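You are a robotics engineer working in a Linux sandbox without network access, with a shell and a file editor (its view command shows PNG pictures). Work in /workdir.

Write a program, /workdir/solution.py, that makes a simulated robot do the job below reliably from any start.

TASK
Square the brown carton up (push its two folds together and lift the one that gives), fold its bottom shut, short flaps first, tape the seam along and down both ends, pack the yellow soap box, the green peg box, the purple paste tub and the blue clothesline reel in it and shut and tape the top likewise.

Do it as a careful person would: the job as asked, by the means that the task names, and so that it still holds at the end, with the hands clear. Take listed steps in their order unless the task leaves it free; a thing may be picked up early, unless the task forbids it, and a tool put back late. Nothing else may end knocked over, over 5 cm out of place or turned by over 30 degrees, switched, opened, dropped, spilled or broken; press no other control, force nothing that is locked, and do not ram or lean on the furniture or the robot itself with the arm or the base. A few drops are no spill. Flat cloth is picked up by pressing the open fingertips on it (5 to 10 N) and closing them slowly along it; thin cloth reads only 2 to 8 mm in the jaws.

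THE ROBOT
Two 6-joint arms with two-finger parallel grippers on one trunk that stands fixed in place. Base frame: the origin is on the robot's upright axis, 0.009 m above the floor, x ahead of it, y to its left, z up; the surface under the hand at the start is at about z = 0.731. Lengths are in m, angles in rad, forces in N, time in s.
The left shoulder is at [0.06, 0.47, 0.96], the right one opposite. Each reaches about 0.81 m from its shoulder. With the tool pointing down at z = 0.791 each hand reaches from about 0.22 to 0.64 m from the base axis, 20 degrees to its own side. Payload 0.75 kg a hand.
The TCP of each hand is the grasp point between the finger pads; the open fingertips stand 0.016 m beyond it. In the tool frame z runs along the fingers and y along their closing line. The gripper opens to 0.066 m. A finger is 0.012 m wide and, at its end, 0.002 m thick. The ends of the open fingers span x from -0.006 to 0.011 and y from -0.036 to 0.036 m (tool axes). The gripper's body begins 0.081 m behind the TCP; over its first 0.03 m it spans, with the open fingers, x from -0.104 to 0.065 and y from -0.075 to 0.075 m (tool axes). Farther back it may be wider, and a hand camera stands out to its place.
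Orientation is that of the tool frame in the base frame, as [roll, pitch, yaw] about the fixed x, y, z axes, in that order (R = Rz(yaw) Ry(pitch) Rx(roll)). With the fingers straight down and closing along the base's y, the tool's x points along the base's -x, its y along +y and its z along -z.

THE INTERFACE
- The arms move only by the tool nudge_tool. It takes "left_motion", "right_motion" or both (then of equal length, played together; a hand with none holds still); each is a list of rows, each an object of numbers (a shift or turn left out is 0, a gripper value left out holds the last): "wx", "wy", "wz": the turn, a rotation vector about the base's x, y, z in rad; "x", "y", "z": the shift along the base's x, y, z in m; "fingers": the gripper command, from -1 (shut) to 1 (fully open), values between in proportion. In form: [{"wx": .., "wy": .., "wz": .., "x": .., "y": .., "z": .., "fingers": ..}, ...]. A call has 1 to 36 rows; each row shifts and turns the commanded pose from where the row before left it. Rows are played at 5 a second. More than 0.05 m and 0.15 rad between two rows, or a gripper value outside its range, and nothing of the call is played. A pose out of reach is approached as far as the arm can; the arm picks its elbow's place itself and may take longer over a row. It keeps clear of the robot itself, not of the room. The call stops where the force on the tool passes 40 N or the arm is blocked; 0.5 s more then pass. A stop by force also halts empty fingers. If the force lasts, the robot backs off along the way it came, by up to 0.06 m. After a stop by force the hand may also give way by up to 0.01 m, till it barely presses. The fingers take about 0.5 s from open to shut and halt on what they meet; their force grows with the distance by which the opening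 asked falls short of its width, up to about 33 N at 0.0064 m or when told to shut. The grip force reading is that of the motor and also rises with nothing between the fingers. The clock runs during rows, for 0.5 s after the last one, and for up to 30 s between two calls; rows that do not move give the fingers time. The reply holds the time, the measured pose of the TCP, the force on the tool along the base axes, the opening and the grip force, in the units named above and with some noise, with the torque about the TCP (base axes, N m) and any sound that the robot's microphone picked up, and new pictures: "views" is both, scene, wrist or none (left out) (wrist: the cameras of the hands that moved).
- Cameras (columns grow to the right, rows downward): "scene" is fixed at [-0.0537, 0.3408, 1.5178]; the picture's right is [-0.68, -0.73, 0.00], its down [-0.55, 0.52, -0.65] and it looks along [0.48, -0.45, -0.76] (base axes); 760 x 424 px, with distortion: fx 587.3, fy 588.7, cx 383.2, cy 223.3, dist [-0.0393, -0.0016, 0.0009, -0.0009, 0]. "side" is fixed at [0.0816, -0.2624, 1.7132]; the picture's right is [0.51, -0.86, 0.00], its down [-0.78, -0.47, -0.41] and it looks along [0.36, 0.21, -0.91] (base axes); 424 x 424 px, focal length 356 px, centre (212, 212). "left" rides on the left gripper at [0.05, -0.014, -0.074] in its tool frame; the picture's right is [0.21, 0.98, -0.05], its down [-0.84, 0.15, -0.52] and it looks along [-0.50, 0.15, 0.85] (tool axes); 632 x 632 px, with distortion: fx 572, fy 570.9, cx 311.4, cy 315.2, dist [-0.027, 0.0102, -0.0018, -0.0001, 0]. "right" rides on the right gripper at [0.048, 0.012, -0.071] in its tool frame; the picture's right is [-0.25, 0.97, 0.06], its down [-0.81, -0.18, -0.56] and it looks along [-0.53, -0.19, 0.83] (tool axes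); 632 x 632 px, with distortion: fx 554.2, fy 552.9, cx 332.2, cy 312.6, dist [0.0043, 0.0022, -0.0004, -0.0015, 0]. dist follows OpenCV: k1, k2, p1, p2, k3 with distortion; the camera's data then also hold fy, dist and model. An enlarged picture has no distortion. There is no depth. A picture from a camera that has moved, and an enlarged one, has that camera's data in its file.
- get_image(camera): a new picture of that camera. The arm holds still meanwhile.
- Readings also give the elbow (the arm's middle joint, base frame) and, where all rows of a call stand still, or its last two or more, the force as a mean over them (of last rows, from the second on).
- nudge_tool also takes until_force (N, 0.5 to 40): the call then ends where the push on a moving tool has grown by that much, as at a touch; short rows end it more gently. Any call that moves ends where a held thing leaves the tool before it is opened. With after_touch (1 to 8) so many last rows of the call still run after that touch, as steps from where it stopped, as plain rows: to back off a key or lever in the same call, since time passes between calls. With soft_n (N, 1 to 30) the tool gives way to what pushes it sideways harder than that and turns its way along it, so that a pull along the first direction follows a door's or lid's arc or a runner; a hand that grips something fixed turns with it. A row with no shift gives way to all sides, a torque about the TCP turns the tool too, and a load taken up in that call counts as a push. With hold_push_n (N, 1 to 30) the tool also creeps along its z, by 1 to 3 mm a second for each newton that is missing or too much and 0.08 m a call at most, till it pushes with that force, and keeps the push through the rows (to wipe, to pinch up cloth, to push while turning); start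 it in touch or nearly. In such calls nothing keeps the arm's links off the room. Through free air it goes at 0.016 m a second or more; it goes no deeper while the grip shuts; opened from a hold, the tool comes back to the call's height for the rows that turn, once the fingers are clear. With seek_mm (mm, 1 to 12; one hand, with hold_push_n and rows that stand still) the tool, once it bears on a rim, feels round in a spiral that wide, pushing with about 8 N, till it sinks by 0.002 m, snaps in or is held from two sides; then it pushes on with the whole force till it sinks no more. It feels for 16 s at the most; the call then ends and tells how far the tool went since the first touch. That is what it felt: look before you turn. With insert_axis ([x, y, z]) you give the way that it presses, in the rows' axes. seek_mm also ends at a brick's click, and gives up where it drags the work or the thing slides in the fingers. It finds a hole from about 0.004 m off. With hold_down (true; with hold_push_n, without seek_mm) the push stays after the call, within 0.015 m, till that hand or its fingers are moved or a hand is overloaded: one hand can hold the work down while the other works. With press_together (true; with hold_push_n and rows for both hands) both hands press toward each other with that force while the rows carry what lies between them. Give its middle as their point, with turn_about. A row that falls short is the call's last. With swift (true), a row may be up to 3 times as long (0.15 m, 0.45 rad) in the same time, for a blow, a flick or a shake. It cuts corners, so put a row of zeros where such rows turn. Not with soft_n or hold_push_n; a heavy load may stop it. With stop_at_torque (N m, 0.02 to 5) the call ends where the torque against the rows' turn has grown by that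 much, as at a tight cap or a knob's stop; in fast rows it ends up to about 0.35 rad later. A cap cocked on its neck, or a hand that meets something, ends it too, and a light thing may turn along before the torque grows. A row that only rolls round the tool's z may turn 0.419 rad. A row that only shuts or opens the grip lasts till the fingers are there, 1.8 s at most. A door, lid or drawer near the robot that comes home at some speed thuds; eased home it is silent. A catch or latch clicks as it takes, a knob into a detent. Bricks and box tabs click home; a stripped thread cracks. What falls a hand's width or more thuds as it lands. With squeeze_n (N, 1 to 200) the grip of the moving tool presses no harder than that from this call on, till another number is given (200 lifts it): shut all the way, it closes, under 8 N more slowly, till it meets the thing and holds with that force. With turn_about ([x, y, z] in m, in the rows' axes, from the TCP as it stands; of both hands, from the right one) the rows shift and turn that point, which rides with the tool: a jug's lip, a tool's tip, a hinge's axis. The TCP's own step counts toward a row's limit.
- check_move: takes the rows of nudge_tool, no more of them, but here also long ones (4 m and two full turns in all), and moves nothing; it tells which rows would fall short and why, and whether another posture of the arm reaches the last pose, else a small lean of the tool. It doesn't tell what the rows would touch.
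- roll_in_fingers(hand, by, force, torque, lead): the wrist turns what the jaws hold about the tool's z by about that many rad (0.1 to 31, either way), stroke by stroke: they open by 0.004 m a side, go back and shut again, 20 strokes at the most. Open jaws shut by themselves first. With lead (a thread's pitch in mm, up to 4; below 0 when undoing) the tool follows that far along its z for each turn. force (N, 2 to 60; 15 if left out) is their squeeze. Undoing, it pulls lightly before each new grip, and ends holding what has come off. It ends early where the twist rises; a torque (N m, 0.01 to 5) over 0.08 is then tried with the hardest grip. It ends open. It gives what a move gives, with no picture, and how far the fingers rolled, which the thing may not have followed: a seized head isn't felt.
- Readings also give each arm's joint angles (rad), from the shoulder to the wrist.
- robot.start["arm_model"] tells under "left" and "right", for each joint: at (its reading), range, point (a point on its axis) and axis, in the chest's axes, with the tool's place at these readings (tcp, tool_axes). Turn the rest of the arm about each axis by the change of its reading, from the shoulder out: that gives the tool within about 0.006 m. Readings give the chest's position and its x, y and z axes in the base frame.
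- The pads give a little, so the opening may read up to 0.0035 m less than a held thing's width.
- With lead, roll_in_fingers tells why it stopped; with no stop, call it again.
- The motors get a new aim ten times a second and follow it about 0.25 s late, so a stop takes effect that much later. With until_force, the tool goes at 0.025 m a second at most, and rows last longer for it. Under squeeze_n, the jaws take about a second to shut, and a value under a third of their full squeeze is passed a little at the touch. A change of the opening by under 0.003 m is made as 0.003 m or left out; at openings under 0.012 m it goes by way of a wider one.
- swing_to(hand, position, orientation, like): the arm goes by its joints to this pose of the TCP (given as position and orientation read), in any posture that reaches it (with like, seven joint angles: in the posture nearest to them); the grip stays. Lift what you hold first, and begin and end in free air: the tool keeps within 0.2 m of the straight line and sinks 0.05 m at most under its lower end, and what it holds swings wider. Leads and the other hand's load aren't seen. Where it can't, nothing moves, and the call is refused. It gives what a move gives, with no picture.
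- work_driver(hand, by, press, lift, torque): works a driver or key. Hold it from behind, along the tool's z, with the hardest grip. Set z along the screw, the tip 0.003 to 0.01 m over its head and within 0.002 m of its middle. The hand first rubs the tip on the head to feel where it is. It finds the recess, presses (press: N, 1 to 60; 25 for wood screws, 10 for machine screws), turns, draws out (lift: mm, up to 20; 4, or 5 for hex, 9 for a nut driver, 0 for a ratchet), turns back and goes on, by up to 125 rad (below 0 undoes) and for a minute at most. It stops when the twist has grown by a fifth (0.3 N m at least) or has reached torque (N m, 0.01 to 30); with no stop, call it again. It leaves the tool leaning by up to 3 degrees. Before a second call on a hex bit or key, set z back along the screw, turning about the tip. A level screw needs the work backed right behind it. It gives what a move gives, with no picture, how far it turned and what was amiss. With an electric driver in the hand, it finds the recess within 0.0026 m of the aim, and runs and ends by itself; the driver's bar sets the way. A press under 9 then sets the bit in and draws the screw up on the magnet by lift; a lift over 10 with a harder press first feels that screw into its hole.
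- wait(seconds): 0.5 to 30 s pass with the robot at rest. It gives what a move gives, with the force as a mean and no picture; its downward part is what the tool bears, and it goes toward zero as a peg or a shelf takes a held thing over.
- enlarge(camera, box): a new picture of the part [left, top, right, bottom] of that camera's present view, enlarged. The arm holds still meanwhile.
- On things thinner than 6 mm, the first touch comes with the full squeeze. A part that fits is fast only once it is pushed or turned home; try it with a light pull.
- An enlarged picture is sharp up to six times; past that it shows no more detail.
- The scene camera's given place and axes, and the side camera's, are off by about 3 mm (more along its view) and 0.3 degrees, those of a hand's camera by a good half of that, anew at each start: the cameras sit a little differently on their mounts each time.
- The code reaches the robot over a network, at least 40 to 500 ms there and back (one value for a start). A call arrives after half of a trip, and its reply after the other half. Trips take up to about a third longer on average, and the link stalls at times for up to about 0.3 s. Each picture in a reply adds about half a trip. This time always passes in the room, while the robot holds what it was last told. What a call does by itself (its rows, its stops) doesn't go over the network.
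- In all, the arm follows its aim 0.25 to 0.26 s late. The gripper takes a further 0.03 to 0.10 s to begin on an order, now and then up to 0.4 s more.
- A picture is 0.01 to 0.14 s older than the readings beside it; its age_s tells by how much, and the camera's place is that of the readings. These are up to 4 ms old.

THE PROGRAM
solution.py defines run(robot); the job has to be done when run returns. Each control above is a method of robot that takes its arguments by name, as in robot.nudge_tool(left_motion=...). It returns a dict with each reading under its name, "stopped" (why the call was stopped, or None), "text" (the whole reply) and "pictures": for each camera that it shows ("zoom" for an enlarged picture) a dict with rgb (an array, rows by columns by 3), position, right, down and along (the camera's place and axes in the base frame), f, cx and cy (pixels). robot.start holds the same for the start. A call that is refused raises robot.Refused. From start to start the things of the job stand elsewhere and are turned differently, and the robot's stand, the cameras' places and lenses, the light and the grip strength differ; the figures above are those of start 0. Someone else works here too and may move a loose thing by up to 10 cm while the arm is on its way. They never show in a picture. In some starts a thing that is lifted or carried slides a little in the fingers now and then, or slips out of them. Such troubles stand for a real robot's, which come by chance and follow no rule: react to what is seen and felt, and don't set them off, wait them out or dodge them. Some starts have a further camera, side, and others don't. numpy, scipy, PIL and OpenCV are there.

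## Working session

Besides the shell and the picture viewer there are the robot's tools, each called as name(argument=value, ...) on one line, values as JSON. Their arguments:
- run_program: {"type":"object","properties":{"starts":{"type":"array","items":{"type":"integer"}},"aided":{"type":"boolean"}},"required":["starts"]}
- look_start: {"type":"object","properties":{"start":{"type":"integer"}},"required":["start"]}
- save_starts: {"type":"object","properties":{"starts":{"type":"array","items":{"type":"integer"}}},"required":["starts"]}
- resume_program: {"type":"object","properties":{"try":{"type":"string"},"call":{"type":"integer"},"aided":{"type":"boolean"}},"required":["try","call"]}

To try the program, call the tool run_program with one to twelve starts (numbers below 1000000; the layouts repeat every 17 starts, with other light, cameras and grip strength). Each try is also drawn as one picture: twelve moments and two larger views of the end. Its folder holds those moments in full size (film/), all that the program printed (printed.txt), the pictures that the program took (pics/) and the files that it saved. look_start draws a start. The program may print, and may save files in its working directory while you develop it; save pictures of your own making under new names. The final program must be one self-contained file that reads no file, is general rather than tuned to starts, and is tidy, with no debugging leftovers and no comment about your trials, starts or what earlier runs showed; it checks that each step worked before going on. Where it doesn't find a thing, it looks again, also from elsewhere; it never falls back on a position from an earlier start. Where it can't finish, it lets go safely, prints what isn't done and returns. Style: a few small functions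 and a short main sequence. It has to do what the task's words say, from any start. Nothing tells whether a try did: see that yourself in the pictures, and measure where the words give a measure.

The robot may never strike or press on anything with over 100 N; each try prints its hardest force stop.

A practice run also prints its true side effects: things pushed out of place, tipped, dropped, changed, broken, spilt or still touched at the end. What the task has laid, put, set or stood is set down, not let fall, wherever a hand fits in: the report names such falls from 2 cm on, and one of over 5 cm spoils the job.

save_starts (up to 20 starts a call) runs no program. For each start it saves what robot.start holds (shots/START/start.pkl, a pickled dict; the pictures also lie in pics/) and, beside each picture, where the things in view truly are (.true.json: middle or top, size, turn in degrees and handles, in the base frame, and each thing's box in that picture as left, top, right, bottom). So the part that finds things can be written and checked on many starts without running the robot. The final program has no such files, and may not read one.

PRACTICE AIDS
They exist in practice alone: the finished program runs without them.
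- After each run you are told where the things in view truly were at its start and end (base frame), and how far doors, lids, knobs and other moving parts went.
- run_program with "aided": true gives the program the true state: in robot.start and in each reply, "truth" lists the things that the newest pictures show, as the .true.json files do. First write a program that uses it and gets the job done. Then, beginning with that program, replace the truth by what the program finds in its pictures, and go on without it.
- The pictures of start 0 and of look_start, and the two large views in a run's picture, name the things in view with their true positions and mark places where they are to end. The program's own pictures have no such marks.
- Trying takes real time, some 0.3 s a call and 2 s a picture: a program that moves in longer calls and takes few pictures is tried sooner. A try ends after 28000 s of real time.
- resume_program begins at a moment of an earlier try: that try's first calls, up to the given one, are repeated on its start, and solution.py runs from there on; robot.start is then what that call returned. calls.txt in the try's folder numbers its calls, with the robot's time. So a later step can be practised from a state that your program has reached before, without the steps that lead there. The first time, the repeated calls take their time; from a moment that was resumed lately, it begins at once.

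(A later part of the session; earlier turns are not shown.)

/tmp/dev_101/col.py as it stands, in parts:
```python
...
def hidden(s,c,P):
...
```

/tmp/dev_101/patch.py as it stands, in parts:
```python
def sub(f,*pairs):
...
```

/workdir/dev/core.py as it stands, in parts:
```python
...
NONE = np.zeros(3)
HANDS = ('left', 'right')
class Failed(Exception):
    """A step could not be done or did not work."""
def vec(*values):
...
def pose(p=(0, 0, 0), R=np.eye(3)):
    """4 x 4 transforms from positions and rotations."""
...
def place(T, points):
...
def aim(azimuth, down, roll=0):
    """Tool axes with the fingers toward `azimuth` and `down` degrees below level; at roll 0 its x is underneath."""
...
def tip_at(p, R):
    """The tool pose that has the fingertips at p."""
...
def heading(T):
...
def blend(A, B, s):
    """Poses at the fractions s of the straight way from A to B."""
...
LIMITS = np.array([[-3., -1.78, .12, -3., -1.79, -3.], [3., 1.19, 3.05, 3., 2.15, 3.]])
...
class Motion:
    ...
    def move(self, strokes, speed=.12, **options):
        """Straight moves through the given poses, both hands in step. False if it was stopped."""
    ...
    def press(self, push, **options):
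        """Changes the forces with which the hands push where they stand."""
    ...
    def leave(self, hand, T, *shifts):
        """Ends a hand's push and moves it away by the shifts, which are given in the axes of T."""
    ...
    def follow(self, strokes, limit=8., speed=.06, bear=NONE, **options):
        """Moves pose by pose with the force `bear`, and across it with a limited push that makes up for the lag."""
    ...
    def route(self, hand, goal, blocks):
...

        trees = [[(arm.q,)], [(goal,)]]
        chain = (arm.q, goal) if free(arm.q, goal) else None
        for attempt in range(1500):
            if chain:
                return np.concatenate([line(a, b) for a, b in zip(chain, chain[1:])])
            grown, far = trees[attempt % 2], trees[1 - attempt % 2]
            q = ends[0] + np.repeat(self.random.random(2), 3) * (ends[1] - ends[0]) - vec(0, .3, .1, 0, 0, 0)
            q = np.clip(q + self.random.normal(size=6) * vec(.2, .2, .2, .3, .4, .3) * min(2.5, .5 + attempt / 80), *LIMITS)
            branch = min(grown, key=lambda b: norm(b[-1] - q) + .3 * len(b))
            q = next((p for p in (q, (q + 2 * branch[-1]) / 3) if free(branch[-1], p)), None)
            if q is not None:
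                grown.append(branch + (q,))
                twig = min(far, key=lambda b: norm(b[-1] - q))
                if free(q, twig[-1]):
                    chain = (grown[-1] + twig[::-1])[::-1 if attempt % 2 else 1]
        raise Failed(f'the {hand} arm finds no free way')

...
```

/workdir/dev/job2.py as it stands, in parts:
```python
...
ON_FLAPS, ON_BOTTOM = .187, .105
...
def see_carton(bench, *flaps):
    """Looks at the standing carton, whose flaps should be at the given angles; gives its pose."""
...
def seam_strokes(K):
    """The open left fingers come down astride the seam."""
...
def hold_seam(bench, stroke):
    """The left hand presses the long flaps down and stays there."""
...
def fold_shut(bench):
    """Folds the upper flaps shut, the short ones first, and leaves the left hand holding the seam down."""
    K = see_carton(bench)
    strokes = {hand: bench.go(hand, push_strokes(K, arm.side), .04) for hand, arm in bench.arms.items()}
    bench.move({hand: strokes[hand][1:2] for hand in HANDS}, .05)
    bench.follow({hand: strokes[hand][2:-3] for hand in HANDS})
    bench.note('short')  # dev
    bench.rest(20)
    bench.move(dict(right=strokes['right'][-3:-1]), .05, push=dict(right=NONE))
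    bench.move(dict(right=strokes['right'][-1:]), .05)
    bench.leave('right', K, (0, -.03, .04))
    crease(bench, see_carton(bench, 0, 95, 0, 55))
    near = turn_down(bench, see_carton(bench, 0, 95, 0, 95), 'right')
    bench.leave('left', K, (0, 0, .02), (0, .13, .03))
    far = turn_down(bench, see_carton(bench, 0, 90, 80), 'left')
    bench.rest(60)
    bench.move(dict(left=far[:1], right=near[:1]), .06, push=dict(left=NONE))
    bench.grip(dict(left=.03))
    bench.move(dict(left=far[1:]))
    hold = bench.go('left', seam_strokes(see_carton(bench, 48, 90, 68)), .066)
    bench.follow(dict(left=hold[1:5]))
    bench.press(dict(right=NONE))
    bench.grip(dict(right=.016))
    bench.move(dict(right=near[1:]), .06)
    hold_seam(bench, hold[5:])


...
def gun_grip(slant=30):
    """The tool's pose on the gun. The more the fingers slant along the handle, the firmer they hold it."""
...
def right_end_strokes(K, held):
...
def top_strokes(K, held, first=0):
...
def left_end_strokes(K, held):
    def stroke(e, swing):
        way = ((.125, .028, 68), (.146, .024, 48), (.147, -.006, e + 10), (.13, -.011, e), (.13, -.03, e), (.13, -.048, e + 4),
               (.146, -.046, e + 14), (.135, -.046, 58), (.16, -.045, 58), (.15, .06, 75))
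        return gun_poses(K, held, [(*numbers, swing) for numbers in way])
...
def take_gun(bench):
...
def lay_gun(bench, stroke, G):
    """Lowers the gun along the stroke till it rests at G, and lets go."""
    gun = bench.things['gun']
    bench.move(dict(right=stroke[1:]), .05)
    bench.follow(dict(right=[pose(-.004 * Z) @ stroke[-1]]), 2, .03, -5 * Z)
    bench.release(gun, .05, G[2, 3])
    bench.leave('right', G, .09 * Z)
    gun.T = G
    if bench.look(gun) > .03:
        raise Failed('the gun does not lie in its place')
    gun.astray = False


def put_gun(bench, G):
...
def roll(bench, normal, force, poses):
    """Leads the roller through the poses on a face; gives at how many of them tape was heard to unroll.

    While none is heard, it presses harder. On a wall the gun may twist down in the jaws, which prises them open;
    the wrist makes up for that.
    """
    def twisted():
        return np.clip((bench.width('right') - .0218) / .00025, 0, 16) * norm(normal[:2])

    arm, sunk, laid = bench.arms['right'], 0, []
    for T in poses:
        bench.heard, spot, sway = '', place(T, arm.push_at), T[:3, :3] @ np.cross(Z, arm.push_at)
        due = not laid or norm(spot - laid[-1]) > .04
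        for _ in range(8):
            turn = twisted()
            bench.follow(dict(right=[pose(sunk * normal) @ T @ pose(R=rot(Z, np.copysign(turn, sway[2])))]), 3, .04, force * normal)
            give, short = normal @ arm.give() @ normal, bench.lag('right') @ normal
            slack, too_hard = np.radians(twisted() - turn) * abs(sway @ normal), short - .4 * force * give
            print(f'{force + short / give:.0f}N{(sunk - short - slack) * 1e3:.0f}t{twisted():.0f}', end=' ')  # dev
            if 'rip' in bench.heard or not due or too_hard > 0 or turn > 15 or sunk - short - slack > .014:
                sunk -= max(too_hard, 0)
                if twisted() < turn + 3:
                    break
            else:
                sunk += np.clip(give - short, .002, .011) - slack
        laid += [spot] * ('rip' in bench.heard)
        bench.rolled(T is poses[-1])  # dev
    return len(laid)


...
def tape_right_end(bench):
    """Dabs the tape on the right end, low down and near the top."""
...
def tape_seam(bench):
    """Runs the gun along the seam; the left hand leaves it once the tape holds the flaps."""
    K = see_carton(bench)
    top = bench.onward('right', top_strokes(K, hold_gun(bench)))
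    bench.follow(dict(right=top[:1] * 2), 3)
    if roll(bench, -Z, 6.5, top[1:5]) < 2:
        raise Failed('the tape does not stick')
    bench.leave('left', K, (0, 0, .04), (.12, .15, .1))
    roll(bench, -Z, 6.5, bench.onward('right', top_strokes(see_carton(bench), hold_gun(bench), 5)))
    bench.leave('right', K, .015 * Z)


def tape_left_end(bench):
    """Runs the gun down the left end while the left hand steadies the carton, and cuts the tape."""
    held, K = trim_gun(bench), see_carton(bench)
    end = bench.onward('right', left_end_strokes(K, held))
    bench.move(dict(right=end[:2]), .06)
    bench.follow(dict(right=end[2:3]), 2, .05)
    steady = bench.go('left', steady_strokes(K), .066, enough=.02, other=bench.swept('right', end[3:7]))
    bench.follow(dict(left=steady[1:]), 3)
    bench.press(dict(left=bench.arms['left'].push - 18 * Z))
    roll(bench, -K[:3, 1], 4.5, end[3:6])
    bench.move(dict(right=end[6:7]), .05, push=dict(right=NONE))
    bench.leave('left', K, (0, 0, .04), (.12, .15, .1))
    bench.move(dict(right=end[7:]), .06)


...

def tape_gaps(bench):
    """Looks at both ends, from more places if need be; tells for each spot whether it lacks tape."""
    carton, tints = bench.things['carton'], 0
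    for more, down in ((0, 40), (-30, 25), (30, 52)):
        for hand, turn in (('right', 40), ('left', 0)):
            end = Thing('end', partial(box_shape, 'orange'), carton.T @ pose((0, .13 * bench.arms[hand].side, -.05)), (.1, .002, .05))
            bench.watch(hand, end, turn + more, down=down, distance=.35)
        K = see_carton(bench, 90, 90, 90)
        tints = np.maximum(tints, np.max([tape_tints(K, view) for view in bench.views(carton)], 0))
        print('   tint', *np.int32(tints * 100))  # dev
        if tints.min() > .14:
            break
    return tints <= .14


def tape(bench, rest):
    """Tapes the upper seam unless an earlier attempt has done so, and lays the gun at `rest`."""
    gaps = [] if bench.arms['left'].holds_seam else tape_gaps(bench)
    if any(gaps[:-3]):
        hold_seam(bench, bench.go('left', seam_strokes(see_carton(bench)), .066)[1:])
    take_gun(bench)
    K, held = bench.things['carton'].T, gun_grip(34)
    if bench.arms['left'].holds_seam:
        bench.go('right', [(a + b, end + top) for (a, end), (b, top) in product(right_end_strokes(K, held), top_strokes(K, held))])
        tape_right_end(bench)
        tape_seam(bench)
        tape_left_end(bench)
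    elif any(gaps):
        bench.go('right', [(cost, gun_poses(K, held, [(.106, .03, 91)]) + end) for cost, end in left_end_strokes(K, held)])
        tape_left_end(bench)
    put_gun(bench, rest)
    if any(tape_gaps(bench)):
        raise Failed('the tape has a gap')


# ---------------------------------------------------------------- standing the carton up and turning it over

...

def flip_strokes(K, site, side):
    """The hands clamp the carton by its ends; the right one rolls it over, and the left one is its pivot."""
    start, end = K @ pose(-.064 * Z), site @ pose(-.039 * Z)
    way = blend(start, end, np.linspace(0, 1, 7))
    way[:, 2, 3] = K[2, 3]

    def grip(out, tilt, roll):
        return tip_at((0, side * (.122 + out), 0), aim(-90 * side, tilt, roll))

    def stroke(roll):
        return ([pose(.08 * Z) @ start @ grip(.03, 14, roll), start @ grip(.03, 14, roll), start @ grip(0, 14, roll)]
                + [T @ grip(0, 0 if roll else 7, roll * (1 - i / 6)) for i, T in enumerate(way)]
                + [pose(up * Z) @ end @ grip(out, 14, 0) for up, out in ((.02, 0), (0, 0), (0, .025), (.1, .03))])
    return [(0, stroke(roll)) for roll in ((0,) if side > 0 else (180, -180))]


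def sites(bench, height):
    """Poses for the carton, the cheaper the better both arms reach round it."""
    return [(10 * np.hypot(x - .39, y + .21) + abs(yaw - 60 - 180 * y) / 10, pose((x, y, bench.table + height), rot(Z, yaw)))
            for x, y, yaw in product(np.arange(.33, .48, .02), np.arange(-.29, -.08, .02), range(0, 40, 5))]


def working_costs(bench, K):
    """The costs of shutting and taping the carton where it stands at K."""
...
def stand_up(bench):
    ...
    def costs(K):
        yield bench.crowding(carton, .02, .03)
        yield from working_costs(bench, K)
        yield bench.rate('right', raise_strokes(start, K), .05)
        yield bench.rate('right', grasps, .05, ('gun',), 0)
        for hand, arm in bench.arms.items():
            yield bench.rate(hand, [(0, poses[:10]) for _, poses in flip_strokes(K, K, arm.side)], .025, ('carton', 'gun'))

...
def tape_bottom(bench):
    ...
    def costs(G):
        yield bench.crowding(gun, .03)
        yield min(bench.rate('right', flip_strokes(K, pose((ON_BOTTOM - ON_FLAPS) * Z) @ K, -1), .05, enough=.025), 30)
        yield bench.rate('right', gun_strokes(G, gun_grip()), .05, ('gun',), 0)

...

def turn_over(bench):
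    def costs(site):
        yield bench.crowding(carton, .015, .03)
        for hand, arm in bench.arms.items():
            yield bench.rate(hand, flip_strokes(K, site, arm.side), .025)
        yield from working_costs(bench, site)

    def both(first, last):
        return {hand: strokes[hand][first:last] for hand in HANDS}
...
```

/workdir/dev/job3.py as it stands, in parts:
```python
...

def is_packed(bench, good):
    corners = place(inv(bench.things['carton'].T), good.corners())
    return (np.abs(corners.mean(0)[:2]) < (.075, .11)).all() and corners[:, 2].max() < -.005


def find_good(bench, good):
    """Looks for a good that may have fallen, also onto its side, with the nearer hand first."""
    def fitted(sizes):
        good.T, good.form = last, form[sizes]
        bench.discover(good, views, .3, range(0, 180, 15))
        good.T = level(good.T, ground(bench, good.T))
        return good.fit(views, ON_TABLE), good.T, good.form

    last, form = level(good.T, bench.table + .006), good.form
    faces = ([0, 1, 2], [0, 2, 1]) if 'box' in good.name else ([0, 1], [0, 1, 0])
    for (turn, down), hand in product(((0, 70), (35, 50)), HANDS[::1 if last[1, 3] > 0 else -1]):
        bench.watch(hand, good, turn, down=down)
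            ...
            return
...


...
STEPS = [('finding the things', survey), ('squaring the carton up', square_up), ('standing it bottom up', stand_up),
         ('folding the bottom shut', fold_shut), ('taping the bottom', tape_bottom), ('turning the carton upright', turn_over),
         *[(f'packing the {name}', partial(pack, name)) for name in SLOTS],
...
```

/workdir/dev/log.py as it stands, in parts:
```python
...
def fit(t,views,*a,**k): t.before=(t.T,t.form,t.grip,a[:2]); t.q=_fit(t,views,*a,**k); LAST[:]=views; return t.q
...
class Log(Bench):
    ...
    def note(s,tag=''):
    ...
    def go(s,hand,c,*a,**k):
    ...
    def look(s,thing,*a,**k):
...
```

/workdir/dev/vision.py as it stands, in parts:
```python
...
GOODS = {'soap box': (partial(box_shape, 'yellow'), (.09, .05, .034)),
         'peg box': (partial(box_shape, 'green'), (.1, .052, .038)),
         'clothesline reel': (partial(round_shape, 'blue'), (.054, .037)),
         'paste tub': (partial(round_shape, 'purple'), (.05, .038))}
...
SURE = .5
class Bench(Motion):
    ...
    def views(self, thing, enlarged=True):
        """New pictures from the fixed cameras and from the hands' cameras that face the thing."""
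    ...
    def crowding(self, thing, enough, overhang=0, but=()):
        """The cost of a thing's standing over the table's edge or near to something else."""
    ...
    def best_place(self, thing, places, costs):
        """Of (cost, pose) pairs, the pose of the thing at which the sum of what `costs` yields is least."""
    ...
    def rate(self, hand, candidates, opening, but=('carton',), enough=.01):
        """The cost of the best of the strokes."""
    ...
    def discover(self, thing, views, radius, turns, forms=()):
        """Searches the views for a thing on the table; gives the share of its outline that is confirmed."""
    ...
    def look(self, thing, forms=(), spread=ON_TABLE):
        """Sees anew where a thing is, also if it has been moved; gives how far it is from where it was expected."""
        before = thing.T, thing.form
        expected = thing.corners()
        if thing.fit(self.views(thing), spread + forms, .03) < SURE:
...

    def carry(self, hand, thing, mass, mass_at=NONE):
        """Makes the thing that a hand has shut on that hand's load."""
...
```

```bash
cd /workdir/dev && cp job2.py job2_115.py && cp vision.py vision_115.py && cat > p.py <<'E'
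from patch import sub
sub('job2',
"due = not laid or norm(spot - laid[-1]) > .04", "due = not laid or norm(spot - laid[-1]) > .024",
"short - .4 * force * give", "short - .15 * force * give",
"if roll(bench, -Z, 6.5, top[1:5]) < 2:", "if roll(bench, -Z, 8, top[1:5]) < 2:",
"roll(bench, -Z, 6.5, bench.onward", "roll(bench, -Z, 8, bench.onward",
"(.147, -.006, e + 10), (.13, -.011, e), (.13, -.03, e)", "(.147, -.014, e + 10), (.13, -.015, e), (.13, -.032, e)",
"    bench.follow(dict(right=end[2:3]), 2, .05)", "    bench.follow(dict(right=end[2:3] * 2), 2, .05)",
"""    if bench.look(gun) > .03:
        raise""", """    bench.look(gun)
    if norm(place(gun.T - G, .094 * X)) > .035 or abs(heading(inv(G) @ gun.T)) > 24:
        raise""",
("def tape(bench, rest):", "# ---------------------------------------------------------------- standing"),
'''def tape(bench, rest):
    """Tapes the upper seam unless an earlier attempt has done so, and lays the gun at `rest`."""
    if bench.arms['left'].holds_seam or not is_taped(bench):
        keep_in_reach(bench)
        if not bench.arms['left'].holds_seam:
            hold_seam(bench, bench.go('left', seam_strokes(see_carton(bench)), .066)[1:])
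        take_gun(bench)
        K, held = bench.things['carton'].T, gun_grip(34)
        bench.go('right', [(a + b, end + top) for (a, end), (b, top) in product(right_end_strokes(K, held), top_strokes(K, held))])
        tape_right_end(bench)
        tape_seam(bench)
        tape_left_end(bench)
    else:
        take_gun(bench)
    put_gun(bench, rest)
    if not is_taped(bench):
        raise Failed('the tape has a gap')


''',
'''def tape_gaps(bench):
    """Looks at both ends, from more places if need be; tells for each spot whether it lacks tape."""''',
'''def is_taped(bench):
    """Looks at both ends, from more places if need be, till tape has been seen at every spot."""''',
'''        if tints.min() > .14:
            break
    return tints <= .14''', '''        if tints.min() > .14:
            return True
    return False''',
'''    K = see_carton(bench)
    strokes = {hand: bench.go(hand, push_strokes''', '''    K = keep_in_reach(bench)
    strokes = {hand: bench.go(hand, push_strokes''',
("def flip_strokes(K, site, side):", "def sites("),
'''def clamp_strokes(K, site, side, over=True):
    """The hands carry the carton by its ends; if the right one is to roll it over, the left one is its pivot."""
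    start, end = K @ pose(-(.064 if over else .039) * Z), site @ pose(-.039 * Z)
    way = blend(start, end, np.linspace(0, 1, 7))
    way[:, 2, 3] = K[2, 3]

    def grip(out, tilt, roll):
        return tip_at((0, side * (.122 + out), 0), aim(-90 * side, tilt, roll))

    def stroke(roll):
        return ([pose(.08 * Z) @ start @ grip(.03, 14, roll), start @ grip(.03, 14, roll), start @ grip(0, 14, roll)]
                + [T @ grip(0, 0 if roll else 7, roll * (1 - i / 6)) for i, T in enumerate(way)]
                + [pose(up * Z) @ end @ grip(out, 14, 0) for up, out in ((.02, 0), (0, 0), (0, .025), (.1, .03))])
    return [(0, stroke(roll)) for roll in ((180, -180) if over and side < 0 else (0,))]


''',
"for _, poses in flip_strokes(K, K, arm.side)", "for _, poses in clamp_strokes(K, K, arm.side)",
"flip_strokes(K, pose((ON_BOTTOM", "clamp_strokes(K, pose((ON_BOTTOM",
)
s=open('job2.py').read()
s=s[:s.index('def turn_over(bench):')]+'''def carry_carton(bench, over):
    """Takes the carton between both hands to where they can work on it, and on the way turns it over or not."""
    def costs(site):
        yield bench.crowding(carton, .015, .03, GOODS * (not over and height < .15))
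        for hand, arm in bench.arms.items():
            yield bench.rate(hand, clamp_strokes(K, site, arm.side, over), .025)
        yield from working_costs(bench, site)

    def both(first, last):
        return {hand: strokes[hand][first:last] for hand in HANDS}

    def clamp(T, down=0):
        return {hand: -10 * arm.side * T[:3, 1] - down * Z for hand, arm in bench.arms.items()}

    carton, K = bench.things['carton'], see_carton(bench)
    packed = [name for name in GOODS if is_packed(bench, bench.things[name])]
    before, after = carton.form, vec(-carton.form[0], 0, 0, 0, 0, 90) if over else carton.form
    try:
        carton.form = after
        site = bench.best_place(carton, sites(bench, ON_BOTTOM if after[5] else ON_FLAPS), costs)
    finally:
        carton.form = before
    strokes = {hand: bench.go(hand, clamp_strokes(K, site, arm.side, over), .05 * (hand == 'right'), ('carton', *packed))
               for hand, arm in bench.arms.items()}
    bench.move(both(1, 2))
    bench.follow({hand: blend(*strokes[hand][1:3], (.8, 1)) for hand in HANDS}, 2)
    bench.press(clamp(K))
    bench.move(both(3, 4), .06)
    bench.move(both(4, 10), .08, push=clamp(site))
    bench.note('180')  # dev
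    bench.move(both(10, 11), .08)
    bench.move(both(11, 12), .03, push=clamp(site, 2))
    bench.press(dict(left=NONE, right=NONE))
    bench.move(both(12, 14), .08)
    carton.T, carton.form = site, after
    shift = see_carton(bench) @ inv(K)
    for good in map(bench.things.get, packed):
        good.T = shift @ good.T


def keep_in_reach(bench):
    """Brings the carton back if it has been shoved to where the arms cannot work on it; gives its pose."""
    K = see_carton(bench)
    print('   reach', round(sum(working_costs(bench, K)), 1))  # dev
    if sum(working_costs(bench, K)) > 9:
        if bench.arms['left'].holds_seam:
            bench.leave('left', K, .1 * Z)
        carry_carton(bench, False)
    return bench.things['carton'].T
'''
s=s.replace("yield bench.crowding(carton, .015, .03, GOODS * (not over and height < .15))","yield bench.crowding(carton, .015, .03, packed)")
s=s.replace("clamp_strokes(K, site, arm.side, over), .025)","clamp_strokes(K, site, arm.side, over), .025, ('carton', *packed))")
s=s.replace('''def carry_carton(''','''def is_packed(bench, good):
    corners = place(inv(bench.things['carton'].T), good.corners())
    return (np.abs(corners.mean(0)[:2]) < (.075, .11)).all() and corners[:, 2].max() < -.005


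def carry_carton(''')
open('job2.py','w').write(s)
sub('job3', ("def is_packed(", "def find_good("), "",
"('turning the carton upright', turn_over),", "\n         ('turning the carton upright', partial(carry_carton, over=True)),")
sub('vision',
("        before = thing.T, thing.form\n        expected = thing.corners()", "    def carry("),
'''        def fitted():
            return thing.fit(self.views(thing), spread + forms, .03), thing.T, thing.form

        before, expected = (SURE, thing.T, thing.form), thing.corners()
        seen = [before, fitted()]
        if seen[1][0] < .7:
            _, thing.T, thing.form = before
            self.discover(thing, self.views(thing, False), .12, range(-30, 31, 10), tuple(np.square(forms) / 2))
            seen.append(fitted())
        sure, thing.T, thing.form = max(seen, key=lambda s: s[0])
        if sure == SURE:
            raise Failed(f'the {thing.name} is not as expected')
        return norm(thing.corners() - expected, axis=1).mean()

''')
sub('core', "* min(2.5, .5 + attempt / 80), *LIMITS)", "* min(2.5, .5 + attempt / 80), *LIMITS)\n            q[2] = max(q[2], .7)")
E
cat patch.py; python3 p.py; grep -n "STEPS = " -A5 job3.py; sed -n 80,140p log.py | cut -c1-260
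```

```text
def sub(f,*pairs):
    f='/workdir/dev/'+f+'.py'; s=open(f).read()
    for a,b in zip(pairs[::2],pairs[1::2]):
        if isinstance(a,tuple):
            assert s.count(a[0])==1,(f,a[0],s.count(a[0])); i=s.index(a[0]); j=s.index(a[1],i+1) if a[1] else len(s); s=s[:i]+b+s[j:]
        else:
            assert s.count(a)==1,(f,a,s.count(a)); s=s.replace(a,b)
    open(f,'w').write(s)
173:STEPS = [('finding the things', survey), ('squaring the carton up', square_up), ('standing it bottom up', stand_up),
174-         ('folding the bottom shut', fold_shut), ('taping the bottom', tape_bottom), 
175-         ('turning the carton upright', partial(carry_carton, over=True)),
176-         *[(f'packing the {name}', partial(pack, name)) for name in SLOTS],
177-         ('folding the top shut', fold_shut), ('taping the top', tape_top)]
178-
    def inside(s):
        K=s.true_carton()[0]; print('  ',*[k[:4]+mm(p)+f"t{t['tilt']}" for k in GOODS for t in [s.T[NAMES[k]]] for p in [place(inv(K),t['centre'])] if abs(p[1])<.13])
    def show(s,thing,tag):
        sheet([overlay(v,[thing],size=380,tag=f'{s.n} {v.camera}') for v in LAST[-4:]],4,f'look{s.n}.jpg')
        r=s.robot,s.first,s.reply; s.robot=s.first=None; s.reply={k:v for k,v in s.reply.items() if k!='pictures'}; DUMP and pickle.dump((s,thing,LAST),open(f'/tmp/dump/{os.path.basename(os.getcwd())}_{s.n}.pkl','wb')); s.robot,s.first,s.reply=r
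        print('  ',s.n,tag,thing.name[:6],f'q{thing.q:.2f}',mm(thing.T[:2,3])+f'{yaw(thing.T):.0f}','err',s.err(thing.name))
    def look(s,thing,*a,**k):
        try: return Bench.look(s,thing,*a,**k)
        finally: s.show(thing,'look')
    def check_grip(s,thing,*a,**k):
        s.H=H=Bench.check_grip(s,thing,*a,**k); s.show(thing,f'held{mm(H[:3,3])}a{np.degrees(np.arctan2(H[0,2],-H[2,2])):.0f} w{s.width(thing.hand)*1e3:.0f}'); return H
    def failed(s,e):
        for f in (sys.stdout,s.out): print('!!',s.n,e,[f'{f.name}:{f.lineno}' for f in traceback.extract_tb(e.__traceback__)[1:]],file=f)
    def save(s,stage):
        r=s.robot; s.robot=None; os.makedirs('st',exist_ok=True); pickle.dump((stage,s),open('st/'+'_'.join(f'{v:.4f}' for v in key(s.reply))+'.pkl','wb')); s.robot=r
def key(r): return np.r_[r['left_position'],r['right_position']]
def main(robot,stages,last=None,tries=3,verb=0,dump=None):
    global VERB; VERB=verb
    from job3 import attempt
    out=sys.stdout; sys.stdout=open('log.txt','w',1); Log.out=out
    first=0
    if dump:
        from job3 import let_go
        name,first=dump; b=pickle.load(open(f'/tmp/dump/{name}.pkl','rb'))[0]; b.first=pickle.load(open(glob.glob(f"/workdir/runs/*_{name.split('_')[1]}/st/*.pkl")[0],'rb'))[1].first
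        b.robot,b.reply=robot,robot.start; b.upd(robot.start)
        for t in b.things.values(): t.astray=bool(t.hand) or t.astray or t.name=='gun' and first==4
        for h,a in b.arms.items():
            if np.abs(b.joints(h)-a.q).max()>.15: b.resync(h)
        let_go(b)
    elif robot.start['t']>1:
        f=[f for f in sorted(glob.glob('/workdir/runs/*/st/*_*_*.pkl')) if np.abs(vec(*os.path.basename(f)[:-4].split('_'))-key(robot.start)).max()<.002][-1]; first,b=pickle.load(open(f,'rb')); b.robot=robot
    else: b=Log(robot)
    for i,(words,step) in list(enumerate(stages))[first:last]:
        if attempt(b,step,tries): print('FAILED',b.n,words); print('FAILED',b.n,words,file=out); return
        b.save(i+1); print(f'== {b.n} done:',words)
        if i==0: print('  ',*[k[:3]+b.err(k)+f'q{t.q:.1f}' for k,t in b.things.items()])
Log.walls=[]
```

```bash
cd /workdir/dev && cat > p.py <<'E'
from patch import sub
sub('vision', "tuple(np.square(forms) / 2))", "tuple(3 * vec(*forms)))")
sub('job3', "tape_bottom), \n", "tape_bottom),\n")
E
python3 p.py; cat d; time ./d 3 2>&1 | tail -25 | cut -c1-200
```

```text
#!/bin/bash
# d N.. : dry runs in two processes, compact
cd /workdir/dev; a=(); b=(); i=0; for n in "$@"; do if ((i++%2)); then b+=($n); else a+=($n); fi; done
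python3 t6.py ${a[@]} > /tmp/a.txt 2>&1 & python3 t6.py ${b[@]} > /tmp/b.txt 2>&1; wait
cat /tmp/a.txt /tmp/b.txt | grep -v -E "~~|\^\^|^  File|^    [a-z_].*[(=]" | sed -E 's/[0-9]+N-?[0-9]+ //g; s/felt[^a-zA-Z]*//; s/([0-9])\.([] ])/\1\2/g; s/ 0\./ ./g; s/  +/ /g; s/place //; s/\[ /[/g; s/ \]/]/g' | cut -c1-150
3 carton [357 -207] -2 1.2 [0 1.1 .1]
carton [370 -250] 15 3.3 [0 .8 .1 0 0 .5 .1 0 .3 .1 .8 .1 0]
 reach 1.9
 seam lag [0 0 0]
 gun [489 -642] 42 1.5 [0 .6 .6]
 reach 2.0
4N0t1 4N0t1 8N0t0 8N0t0 8N0t0 8N0t0 8N0t0 8N0t0 8N0t0 8N0t0 8N0t0 4N0t1 4N0t1 4N0t1 Traceback (most recent call last):
 keepdims=keepdims, initial=initial, where=where)
ValueError: zero-size array to reduction operation maximum which has no identity
real	0m23.179s
user	0m23.435s
sys	0m0.088s
```

```bash
cd /workdir/dev && grep -n "tape_gaps" *.py | grep -v "job2_\|^p.py" | cut -c1-200
```

```text
fake.py:39:import job2; job2.tape_gaps=lambda b: b.watch('right',b.things['carton']) or []
```

```bash
cd /workdir/dev && sed -i "s/job2.tape_gaps=lambda b: b.watch('right',b.things\['carton'\]) or \[\]/job2.is_taped=lambda b: b.watch('right',b.things['carton']) or True/" fake.py && sed -i 's/s\/\[0-9\]+N-?\[0-9\]+ \/\/g/s\/[0-9]+N-?[0-9]+t[0-9]+ \/\/g/' d && time ./d 3 4 2>&1 | tail -45 | cut -c1-120; ./stub None 5 0
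```

```text
3 carton [357 -207] -2 1.2 [0 1.1 .1]
carton [370 -250] 15 3.3 [0 .8 .1 0 0 .5 .1 0 .3 .1 .8 .1 0]
 reach 1.9
 seam lag [0 0 0]
 gun [489 -642] 42 1.5 [0 .6 .6]
 reach 2.0
 carton [370 -230] 10 5.3 [0 .1 .1 3.1 .4 .1 .1 .2 .1 .1 .1]
 hard soap 6.0
 peg bo [360 0] 30 1.4 [0 1.2 .2]
 hard soap 3.3
 soap b [320 120] 90 6.0 [0 2.3 3.3]
 hard past .0
 paste [360 0] 180 1.1 [0 1 .1]
 hard clot .0
 clothe [360 0] 150 1.0 [0 .9 .1]
 reach 4.1
 seam lag [0 0 0]
 reach 4.1
 66 s
4 carton [442 -177] 23 3.7 [0 .7 .2]
carton [370 -130] 35 14.2 [0 1.4 .1 .1 .1 .8 .1 0 2.1 1.9 6.2 .1 .1]
 reach 4.7
 seam lag [0 0 0]
 gun [665 -469] 31 7.4 [0 1.1 6.2]
 reach 4.7
 carton [410 -150] 25 7.8 [0 .1 .1 3.1 .1 2 0 .8 .1 .1 .1]
 hard soap .1
 soap b [320 40] 180 2.0 [0 1.7 .2]
 hard peg .0
 peg bo [320 40] 0 1.3 [0 1.1 .1]
 hard past .0
 hard past .0
 paste [280 40] 60 1.3 [0 1 .1]
 hard clot .0
 clothe [280 40] 90 1.5 [0 1.2 .1]
 reach 6.4
 seam lag [0 0 0]
 reach 6.4
 109 s
real	1m49.830s
user	2m54.197s
sys	0m0.082s
```

resume_program(try="115_start35", call=951, aided=true)

```text
start 35: the program ran to its end; ended at 2043 s after 173 calls; force stops 3, the hardest at 41 N; side effects: none; picture: runs/116_start35/film.png
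truly, at the start (base frame, m): brown carton middle [0.456, -0.069, 0.745], turned -94.0 degrees; yellow soap box middle [0.467, 0.218, 0.772], turned -117.0 degrees; brown carton inside top [0.412, -0.065, 0.832], turned -94.0 degrees; green peg box middle [0.539, 0.202, 0.774], turned 79.0 degrees; purple paste tub middle [0.64, 0.15, 0.775], turned 51.0 degrees; blue clothesline reel middle [0.657, 0.239, 0.774], turned 52.0 degrees; brown carton left bottom flap middle [0.369, -0.027, 0.752], turned to 0.0 degrees (shut 90.0, open 0.0); brown carton front bottom flap middle [0.363, -0.062, 0.745], turned to 0.0 degrees (shut 90.0, open 0.0); brown carton left wall middle [0.459, -0.034, 0.752], turned to 2.0 degrees (shut 90.0, open 0.0); brown carton back bottom flap middle [0.35, -0.231, 0.755], turned to 0.0 degrees (shut 90.0, open 0.0); goods board middle [0.554, 0.219, 0.749], turned -96.0 degrees; brown carton back wall middle [0.444, -0.238, 0.755], turned to 178.0 degrees (shut 90.0, open 0.0); brown carton right bottom flap middle [0.351, -0.267, 0.748], turned to -0.0 degrees (shut 90.0, open 0.0); brown carton left top flap middle [0.548, -0.04, 0.752], turned to 0.0 degrees (shut 90.0, open 0.0); brown carton right wall middle [0.441, -0.273, 0.748], turned to 2.0 degrees (shut 90.0, open 0.0); brown carton front top flap middle [0.55, -0.076, 0.745], turned to 0.0 degrees (shut 90.0, open 0.0)
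truly, at the end (base frame, m): brown carton middle [0.478, -0.218, 0.796], turned -81.0 degrees; brown carton right wall middle [0.412, -0.353, 0.796], turned to 88.8 degrees (shut 90.0, open 0.0); brown carton left wall middle [0.374, -0.113, 0.796], turned to 88.8 degrees (shut 90.0, open 0.0); brown carton right top flap middle [0.405, -0.311, 0.839], turned to 93.7 degrees (shut 90.0, open 0.0); brown carton left top flap middle [0.381, -0.155, 0.842], turned to 90.0 degrees (shut 90.0, open 0.0); red tape gun middle [0.537, -0.485, 0.772], turned 68.0 degrees; brown carton right bottom flap middle [0.404, -0.311, 0.749], turned to 89.7 degrees (shut 90.0, open 0.0); brown carton back top flap middle [0.35, -0.241, 0.846], turned to 90.2 degrees (shut 90.0, open 0.0); brown carton back wall middle [0.307, -0.248, 0.795], turned to 91.2 degrees (shut 90.0, open 0.0); goods board middle [0.554, 0.219, 0.749], turned -96.0 degrees; brown carton front top flap middle [0.436, -0.225, 0.846], turned to 90.3 degrees (shut 90.0, open 0.0); brown carton front bottom flap middle [0.436, -0.225, 0.745], turned to 90.0 degrees (shut 90.0, open 0.0)
truly, parts that move: brown carton left bottom flap turns from 90 (shut) to 0 (open) degrees: 0 at the start, 0 to 102.6 on the way, 89.7 at the end; brown carton front bottom flap turns from 90 (shut) to 0 (open) degrees: 0 at the start, 0 to 90.3 on the way, 90 at the end; brown carton left wall turns from 90 (shut) to 0 (open) degrees: 2 at the start, 2 to 135 on the way, 88.8 at the end; brown carton back bottom flap turns from 90 (shut) to 0 (open) degrees: 0 at the start, -11.5 to 90.3 on the way, 90 at the end; brown carton back wall turns from 90 (shut) to 0 (open) degrees: 178 at the start, 45 to 178 on the way, 91.2 at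 the end; brown carton right bottom flap turns from 90 (shut) to 0 (open) degrees: -0 at the start, -0 to 155.1 on the way, 89.7 at the end; brown carton left top flap turns from 90 (shut) to 0 (open) degrees: 0 at the start, -40.5 to 98 on the way, 90 at the end; brown carton right wall turns from 90 (shut) to 0 (open) degrees: 2 at the start, 2 to 135 on the way, 88.8 at the end
```

```bash
cd /workdir && dev/l 116 | cut -c1-140
```

```text
954 carton q0.96 (352 -109)13 err (-3 2 2) r(0 0 0) 1/1 90/90 90/90 89/90 95/94
reach inf
960 carton q0.73 (353 -106)13 err (-2 4 0) r(0 0 0) 1/1 91/52 90/88 92/53 95/94
place carton [ 390. -230.] 10 9.2 [3.8 0.1 0.2 3.1 0.4 0.3 0.1 0.1 0.1 0.  0.1]
974 180 (394 -232 837) y8 t(0 0) 1 52 88 53 94 lag (-5 -2 -6) (1 2 1)
986 carton q0.76 (390 -230)9 err (-2 3 0) r(0 0 0) 1/1 91/52 90/88 95/53 95/94
988 carton q0.77 (390 -230)9 err (-2 3 0) r(0 0 0) 1/1 90/52 90/88 95/53 95/94
seam lag [0.  1. -2.]
1002 carton q0.96 (390 -230)9 err (-3 2 0) r(0 0 0) 1/1 90/90 90/90 89/90 95/94
1008 gun q0.86 (569 -626)70 err (-3 5 0)(-2 7 0)
1019 held(44 -1 -11)a29 w22 gun q0.85 (597 -496)93 err (-2 5 -2)(-1 6 -1)
1025 held(47 1 -10)a29 w22 gun q0.75 (430 -489)-173 err (-4 3 1)(-4 9 3)
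1028 carton q0.97 (391 -230)9 err (-2 2 1) r(0 0 0) 1/1 89/90 90/90 89/90 96/94
r 5N-4t1    1032 roller (0 -130 -38) true (-1 -138 -44) e128 sw1 ln-1 a28 tw0 rl0 w22.0 F[ 0.5  5.7 0.7]
r 5N-2t1    1036 roller (-1 -128 -5) true (1 -137 -13) e128 sw0 ln-1 a29 tw1 rl-1 w22.0 F[ 1.3  5.8 -1.7]
1041 carton q0.83 (390 -230)9 err (-2 3 1) r(0 0 0) 1/1 89/90 90/90 89/90 96/94
1045 held(44 3 -10)a29 w22 gun q0.77 (419 -409)-169 err (-2 5 -3)(-2 6 -2)
r 5N6t0 r 7N3t0 r 7N3t0 r 7N2t0    1053 roller (-2 -22 13) true (1 -29 14) e90 sw-1 ln0 a29 tw1 rl-1 w21.7 F[-6.9  0.3 -5.2]
1058 carton q0.94 (390 -230)9 err (-2 2 1) r(0 0 0) 1/1 88/90 90/90 88/90 96/94
1062 held(46 1 -9)a28 w22 gun q0.85 (401 -292)-173 err (-2 3 0)(-4 4 0)
r 8N1t0 r 8N1t0 r 7N2t0 r 8N0t0 r 7N2t0    1069 roller (-2 108 14) true (-1 102 14) e90 sw1 ln0 a29 tw1 rl0 w21.7 F[ 2.   1.8 -6.6]
1075 held(43 1 -9)a28 w22 gun q0.83 (380 -163)-170 err (-2 1 -4)(-5 12 -4)
1078 carton q0.94 (390 -230)9 err (-3 2 0) r(0 0 0) 1/1 88/90 90/90 87/90 96/94
r 5N-4t2 r 5N-4t3 r, snap, rip 4N-2t5    1089 roller (-5 124 -47) true (-6 135 -53) e40 sw-2 ln0 a27 tw-5 rl-2 w23.0 F[ 1.6 -4.7 -1.7]
[1093] snap    1096 held(45 0 -9)a27 w23 gun q0.84 (364 -56)-174 err (-2 2 0)(-4 2 -2)
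1101 held(42 -4 -12)a30 w22 gun q0.87 (545 -455)98 err (-4 4 -4)(0 7 0)
1110 gun q0.81 (515 -572)68 err (-3 6 0)(-2 5 0)
1119 carton q0.90 (391 -231)9 err (-2 2 -2) r(0 0 0) 1/1 88/90 90/90 88/90 95/94
tint 77 78 77 76 76 79 77 77 77 77 79 79 77 80 80 79 79 79 81 76 78 76 70 73 74
== 1123 done: taping the top
```

```bash
cd /workdir/dev && cat > p.py <<'E'
from patch import sub
sub('job2', """            bench.leave('left', K, .1 * Z)
""", """            bench.leave('left', K, .1 * Z)
            see_carton(bench, 53, 90, 53)
""")
E
python3 p.py; cd ..; for d in shots/*/; do n=$(basename $d); ls $d/pics | grep -q side || echo "no side: $n"; done; for d in runs/115_*; do ls $d/pics | grep -c side; done | xargs
```

```text
70 50 74 66 78 62 52 56 58 98
```

```bash
cd /workdir/dev && cat > p.py <<'E'
from patch import sub
sub('log', "    else: b=Log(robot)", """    else:
        if int(os.getcwd().split('start')[-1])//1000==1: robot.start['pictures'].pop('side',None)
        b=Log(robot)""")
E
python3 p.py; ./stub None 5 0
df -h /tmp /workdir | tail -2; du -sh /tmp/dump ../runs; rm -f /tmp/dump/1[01]*
```

```text
/dev/vda        252G   39G   43G  48% /
/dev/vda        252G   39G   43G  48% /
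25G	/tmp/dump
13G	../runs
```

run_program(starts=[45,46,47,48,49,50,51,55,1004,1005,1006,1011], aided=true)

```text
start 45: the program ran to its end; ended at 1860 s after 1139 calls; force stops 0; side effects: none; picture: runs/117_start45/film.png
truly, at the start (base frame, m): brown carton middle [0.413, -0.245, 0.739], turned -103.0 degrees; yellow soap box middle [0.559, -0.01, 0.767], turned -66.0 degrees; brown carton inside top [0.369, -0.235, 0.826], turned -103.0 degrees; green peg box middle [0.476, -0.008, 0.769], turned 117.0 degrees; purple paste tub middle [0.393, -0.045, 0.769], turned 87.0 degrees; blue clothesline reel middle [0.398, 0.056, 0.767], turned 97.0 degrees; brown carton back wall middle [0.375, -0.411, 0.749], turned to 178.0 degrees (shut 90.0, open 0.0); brown carton back bottom flap middle [0.284, -0.39, 0.749], turned to 0.0 degrees (shut 90.0, open 0.0); brown carton front bottom flap middle [0.321, -0.224, 0.739], turned to 0.0 degrees (shut 90.0, open 0.0); brown carton left wall middle [0.42, -0.21, 0.746], turned to 2.0 degrees (shut 90.0, open 0.0); brown carton left bottom flap middle [0.333, -0.191, 0.746], turned to 0.0 degrees (shut 90.0, open 0.0); brown carton back top flap middle [0.467, -0.431, 0.749], turned to 0.0 degrees (shut 90.0, open 0.0); brown carton front top flap middle [0.504, -0.265, 0.739], turned to 0.0 degrees (shut 90.0, open 0.0); brown carton left top flap middle [0.508, -0.23, 0.746], turned to 0.0 degrees (shut 90.0, open 0.0); goods board middle [0.476, -0.012, 0.744], turned 80.0 degrees; carton leaflet middle [0.749, -0.251, 0.87], turned -101.0 degrees
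truly, at the end (base frame, m): brown carton middle [0.458, -0.228, 0.789], turned -81.0 degrees; brown carton right top flap middle [0.385, -0.323, 0.834], turned to 93.4 degrees (shut 90.0, open 0.0); brown carton right wall middle [0.393, -0.365, 0.789], turned to 87.9 degrees (shut 90.0, open 0.0); brown carton left wall middle [0.353, -0.125, 0.789], turned to 87.9 degrees (shut 90.0, open 0.0); brown carton left top flap middle [0.362, -0.167, 0.836], turned to 90.0 degrees (shut 90.0, open 0.0); red tape gun middle [0.441, -0.681, 0.766], turned -51.0 degrees; brown carton back top flap middle [0.331, -0.255, 0.84], turned to 90.2 degrees (shut 90.0, open 0.0); goods board middle [0.476, -0.012, 0.744], turned 80.0 degrees; brown carton right bottom flap middle [0.385, -0.323, 0.743], turned to 89.7 degrees (shut 90.0, open 0.0); brown carton back wall middle [0.288, -0.262, 0.789], turned to 92.1 degrees (shut 90.0, open 0.0); brown carton front top flap middle [0.416, -0.235, 0.84], turned to 90.3 degrees (shut 90.0, open 0.0); brown carton back bottom flap middle [0.331, -0.255, 0.739], turned to 90.0 degrees (shut 90.0, open 0.0)
truly, parts that move: brown carton back wall turns from 90 (shut) to 0 (open) degrees: 178 at the start, 46.5 to 178 on the way, 92.1 at the end; brown carton back bottom flap turns from 90 (shut) to 0 (open) degrees: 0 at the start, -11.7 to 90.3 on the way, 90 at the end; brown carton front bottom flap turns from 90 (shut) to 0 (open) degrees: 0 at the start, -0.2 to 90.3 on the way, 90 at the end; brown carton left wall turns from 90 (shut) to 0 (open) degrees: 2 at the start, 2 to 133.5 on the way, 87.9 at the end; brown carton left bottom flap turns from 90 (shut) to 0 (open) degrees: 0 at the start, 0 to 101.7 on the way, 89.7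 at the end; brown carton back top flap turns from 90 (shut) to 0 (open) degrees: 0 at the start, -0.7 to 90.3 on the way, 90.2 at the end; brown carton front top flap turns from 90 (shut) to 0 (open) degrees: 0 at the start, 0 to 90.3 on the way, 90.3 at the end; brown carton left top flap turns from 90 (shut) to 0 (open) degrees: 0 at the start, -0.1 to 96.2 on the way, 90 at the end
!! 460 the soap box is not to be seen ['pack:165', 'put_in:148', 'pick:69', 'approach:448', 'find:510']
!! 483 the fingers do not get round the soap box ['pack:165', 'put_in:147', 'hand_over:122', 'pick:73']
!! 500 the fingers do not get round the soap box ['pack:165', 'put_in:147', 'hand_over:122', 'pick:73']
!! 904 a thing has slipped out of the fingers ['tape_top:555', 'tape:446', 'go:50', 'go:424', 'travel:467', 'cover:462', 'play:54', 'play:319']

start 46: the program ran to its end; ended at 2048 s after 993 calls; force stops 0; side effects: none; picture: runs/117_start46/film.png
truly, at the start (base frame, m): brown carton middle [0.311, -0.283, 0.737], turned -88.0 degrees; yellow soap box middle [0.288, 0.004, 0.764], turned 83.0 degrees; brown carton inside top [0.267, -0.285, 0.824], turned -88.0 degrees; green peg box middle [0.378, 0.013, 0.765], turned -18.0 degrees; purple paste tub middle [0.483, 0.053, 0.765], turned 143.0 degrees; blue clothesline reel middle [0.474, -0.037, 0.766], turned 122.0 degrees; brown carton back wall middle [0.318, -0.453, 0.747], turned to 178.0 degrees (shut 90.0, open 0.0); brown carton back bottom flap middle [0.225, -0.457, 0.747], turned to 0.0 degrees (shut 90.0, open 0.0); brown carton back top flap middle [0.412, -0.449, 0.747], turned to 0.0 degrees (shut 90.0, open 0.0); brown carton front bottom flap middle [0.218, -0.287,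 0.737], turned to 0.0 degrees (shut 90.0, open 0.0); brown carton left wall middle [0.31, -0.248, 0.744], turned to 2.0 degrees (shut 90.0, open 0.0); brown carton left bottom flap middle [0.22, -0.252, 0.744], turned to 0.0 degrees (shut 90.0, open 0.0); brown carton front top flap middle [0.405, -0.279, 0.737], turned to 0.0 degrees (shut 90.0, open 0.0); brown carton left top flap middle [0.4, -0.245, 0.744], turned to 0.0 degrees (shut 90.0, open 0.0); carton leaflet middle [0.598, -0.42, 0.868], turned -89.0 degrees; red tape gun middle [0.262, -0.662, 0.765], turned 5.0 degrees
truly, at the end (base frame, m): brown carton middle [0.418, -0.239, 0.788], turned -77.0 degrees; red tape gun middle [0.267, -0.659, 0.765], turned 4.0 degrees; brown carton left wall middle [0.306, -0.141, 0.788], turned to 88.9 degrees (shut 90.0, open 0.0); brown carton left top flap middle [0.316, -0.183, 0.835], turned to 90.0 degrees (shut 90.0, open 0.0); goods board middle [0.382, 0.019, 0.742], turned -91.0 degrees; brown carton back top flap middle [0.291, -0.271, 0.839], turned to 90.2 degrees (shut 90.0, open 0.0); brown carton front top flap middle [0.376, -0.249, 0.839], turned to 90.2 degrees (shut 90.0, open 0.0); brown carton right wall middle [0.361, -0.379, 0.788], turned to 88.9 degrees (shut 90.0, open 0.0); brown carton right top flap middle [0.351, -0.337, 0.833], turned to 92.7 degrees (shut 90.0, open 0.0); brown carton back wall middle [0.249, -0.281, 0.788], turned to 91.1 degrees (shut 90.0, open 0.0); brown carton back bottom flap middle [0.291, -0.271, 0.737], turned to 90.0 degrees (shut 90.0, open 0.0); brown carton right bottom flap middle [0.351, -0.337, 0.741], turned to 89.7 degrees (shut 90.0, open 0.0)
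truly, parts that move: brown carton back wall turns from 90 (shut) to 0 (open) degrees: 178 at the start, 45 to 178 on the way, 91.1 at the end; brown carton back bottom flap turns from 90 (shut) to 0 (open) degrees: 0 at the start, -11.3 to 90.3 on the way, 90 at the end; brown carton back top flap turns from 90 (shut) to 0 (open) degrees: 0 at the start, -0.9 to 90.3 on the way, 90.2 at the end; brown carton front bottom flap turns from 90 (shut) to 0 (open) degrees: 0 at the start, -0.4 to 90.3 on the way, 90 at the end; brown carton left wall turns from 90 (shut) to 0 (open) degrees: 2 at the start, 2 to 135 on the way, 88.9 at the end; brown carton left bottom flap turns from 90 (shut) to 0 (open) degrees: 0 at the start, 0 to 101 on the way, 89.7 at the end; brown carton front top flap turns from 90 (shut) to 0 (open) degrees: 0 at the start, -0.4 to 90.3 on the way, 90.2 at the end; brown carton left top flap turns from 90 (shut) to 0 (open) degrees: 0 at the start, -0.3 to 90 on the way, 90 at the end

start 47: the program ran to its end; ended at 2450 s after 1204 calls; force stops 0; side effects: none; picture: runs/117_start47/film.png
truly, at the start (base frame, m): brown carton middle [0.332, -0.087, 0.745], turned -82.0 degrees; yellow soap box middle [0.321, 0.119, 0.772], turned -57.0 degrees; brown carton inside top [0.287, -0.093, 0.831], turned -82.0 degrees; green peg box middle [0.42, 0.136, 0.774], turned 101.0 degrees; purple paste tub middle [0.482, 0.2, 0.775], turned 125.0 degrees; blue clothesline reel middle [0.491, 0.125, 0.774], turned 16.0 degrees; brown carton left wall middle [0.327, -0.052, 0.751], turned to 2.0 degrees (shut 90.0, open 0.0); brown carton left top flap middle [0.416, -0.039, 0.751], turned to 0.0 degrees (shut 90.0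, open 0.0); brown carton left bottom flap middle [0.238, -0.065, 0.751], turned to 0.0 degrees (shut 90.0, open 0.0); brown carton front top flap middle [0.424, -0.073, 0.745], turned to 0.0 degrees (shut 90.0, open 0.0); brown carton front bottom flap middle [0.239, -0.1, 0.745], turned to 0.0 degrees (shut 90.0, open 0.0); brown carton back wall middle [0.356, -0.255, 0.754], turned to 178.0 degrees (shut 90.0, open 0.0); brown carton back top flap middle [0.449, -0.241, 0.754], turned to 0.0 degrees (shut 90.0, open 0.0); brown carton back bottom flap middle [0.263, -0.268, 0.754], turned to 0.0 degrees (shut 90.0, open 0.0); goods board middle [0.413, 0.154, 0.749], turned -78.0 degrees; carton leaflet middle [0.672, -0.161, 0.875], turned -84.0 degrees
truly, at the end (base frame, m): brown carton middle [0.439, -0.226, 0.795], turned -79.0 degrees; brown carton right top flap middle [0.368, -0.323, 0.838], turned to 95.0 degrees (shut 90.0, open 0.0); brown carton left wall middle [0.331, -0.126, 0.795], turned to 87.9 degrees (shut 90.0, open 0.0); brown carton right wall middle [0.377, -0.365, 0.795], turned to 87.9 degrees (shut 90.0, open 0.0); brown carton left top flap middle [0.341, -0.168, 0.842], turned to 90.0 degrees (shut 90.0, open 0.0); red tape gun middle [0.417, -0.525, 0.772], turned -46.0 degrees; goods board middle [0.412, 0.156, 0.749], turned -78.0 degrees; brown carton back top flap middle [0.312, -0.257, 0.846], turned to 90.2 degrees (shut 90.0, open 0.0); brown carton back wall middle [0.27, -0.265, 0.795], turned to 92.1 degrees (shut 90.0, open 0.0); brown carton front top flap middle [0.396, -0.234, 0.846], turned to 90.3 degrees (shut 90.0, open 0.0); brown carton right bottom flap middle [0.368, -0.323, 0.748], turned to 89.7 degrees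 (shut 90.0, open 0.0)
truly, parts that move: brown carton left wall turns from 90 (shut) to 0 (open) degrees: 2 at the start, 2 to 135 on the way, 87.9 at the end; brown carton left top flap turns from 90 (shut) to 0 (open) degrees: 0 at the start, 0 to 102.3 on the way, 90 at the end; brown carton left bottom flap turns from 90 (shut) to 0 (open) degrees: 0 at the start, 0 to 100.1 on the way, 89.7 at the end; brown carton front top flap turns from 90 (shut) to 0 (open) degrees: 0 at the start, -1.2 to 90.3 on the way, 90.3 at the end; brown carton front bottom flap turns from 90 (shut) to 0 (open) degrees: 0 at the start, -0.3 to 90.3 on the way, 90 at the end; brown carton back wall turns from 90 (shut) to 0 (open) degrees: 178 at the start, 45 to 178 on the way, 92.1 at the end; brown carton back top flap turns from 90 (shut) to 0 (open) degrees: 0 at the start, -0.4 to 90.3 on the way, 90.2 at the end; brown carton back bottom flap turns from 90 (shut) to 0 (open) degrees: 0 at the start, -11.3 to 90.3 on the way, 90 at the end
!! 291 the carton does not stay square ['square_up:164']

start 48: the program ran to its end; ended at 1796 s after 912 calls; force stops 1, the hardest at 42 N; side effects: none; picture: runs/117_start48/film.png
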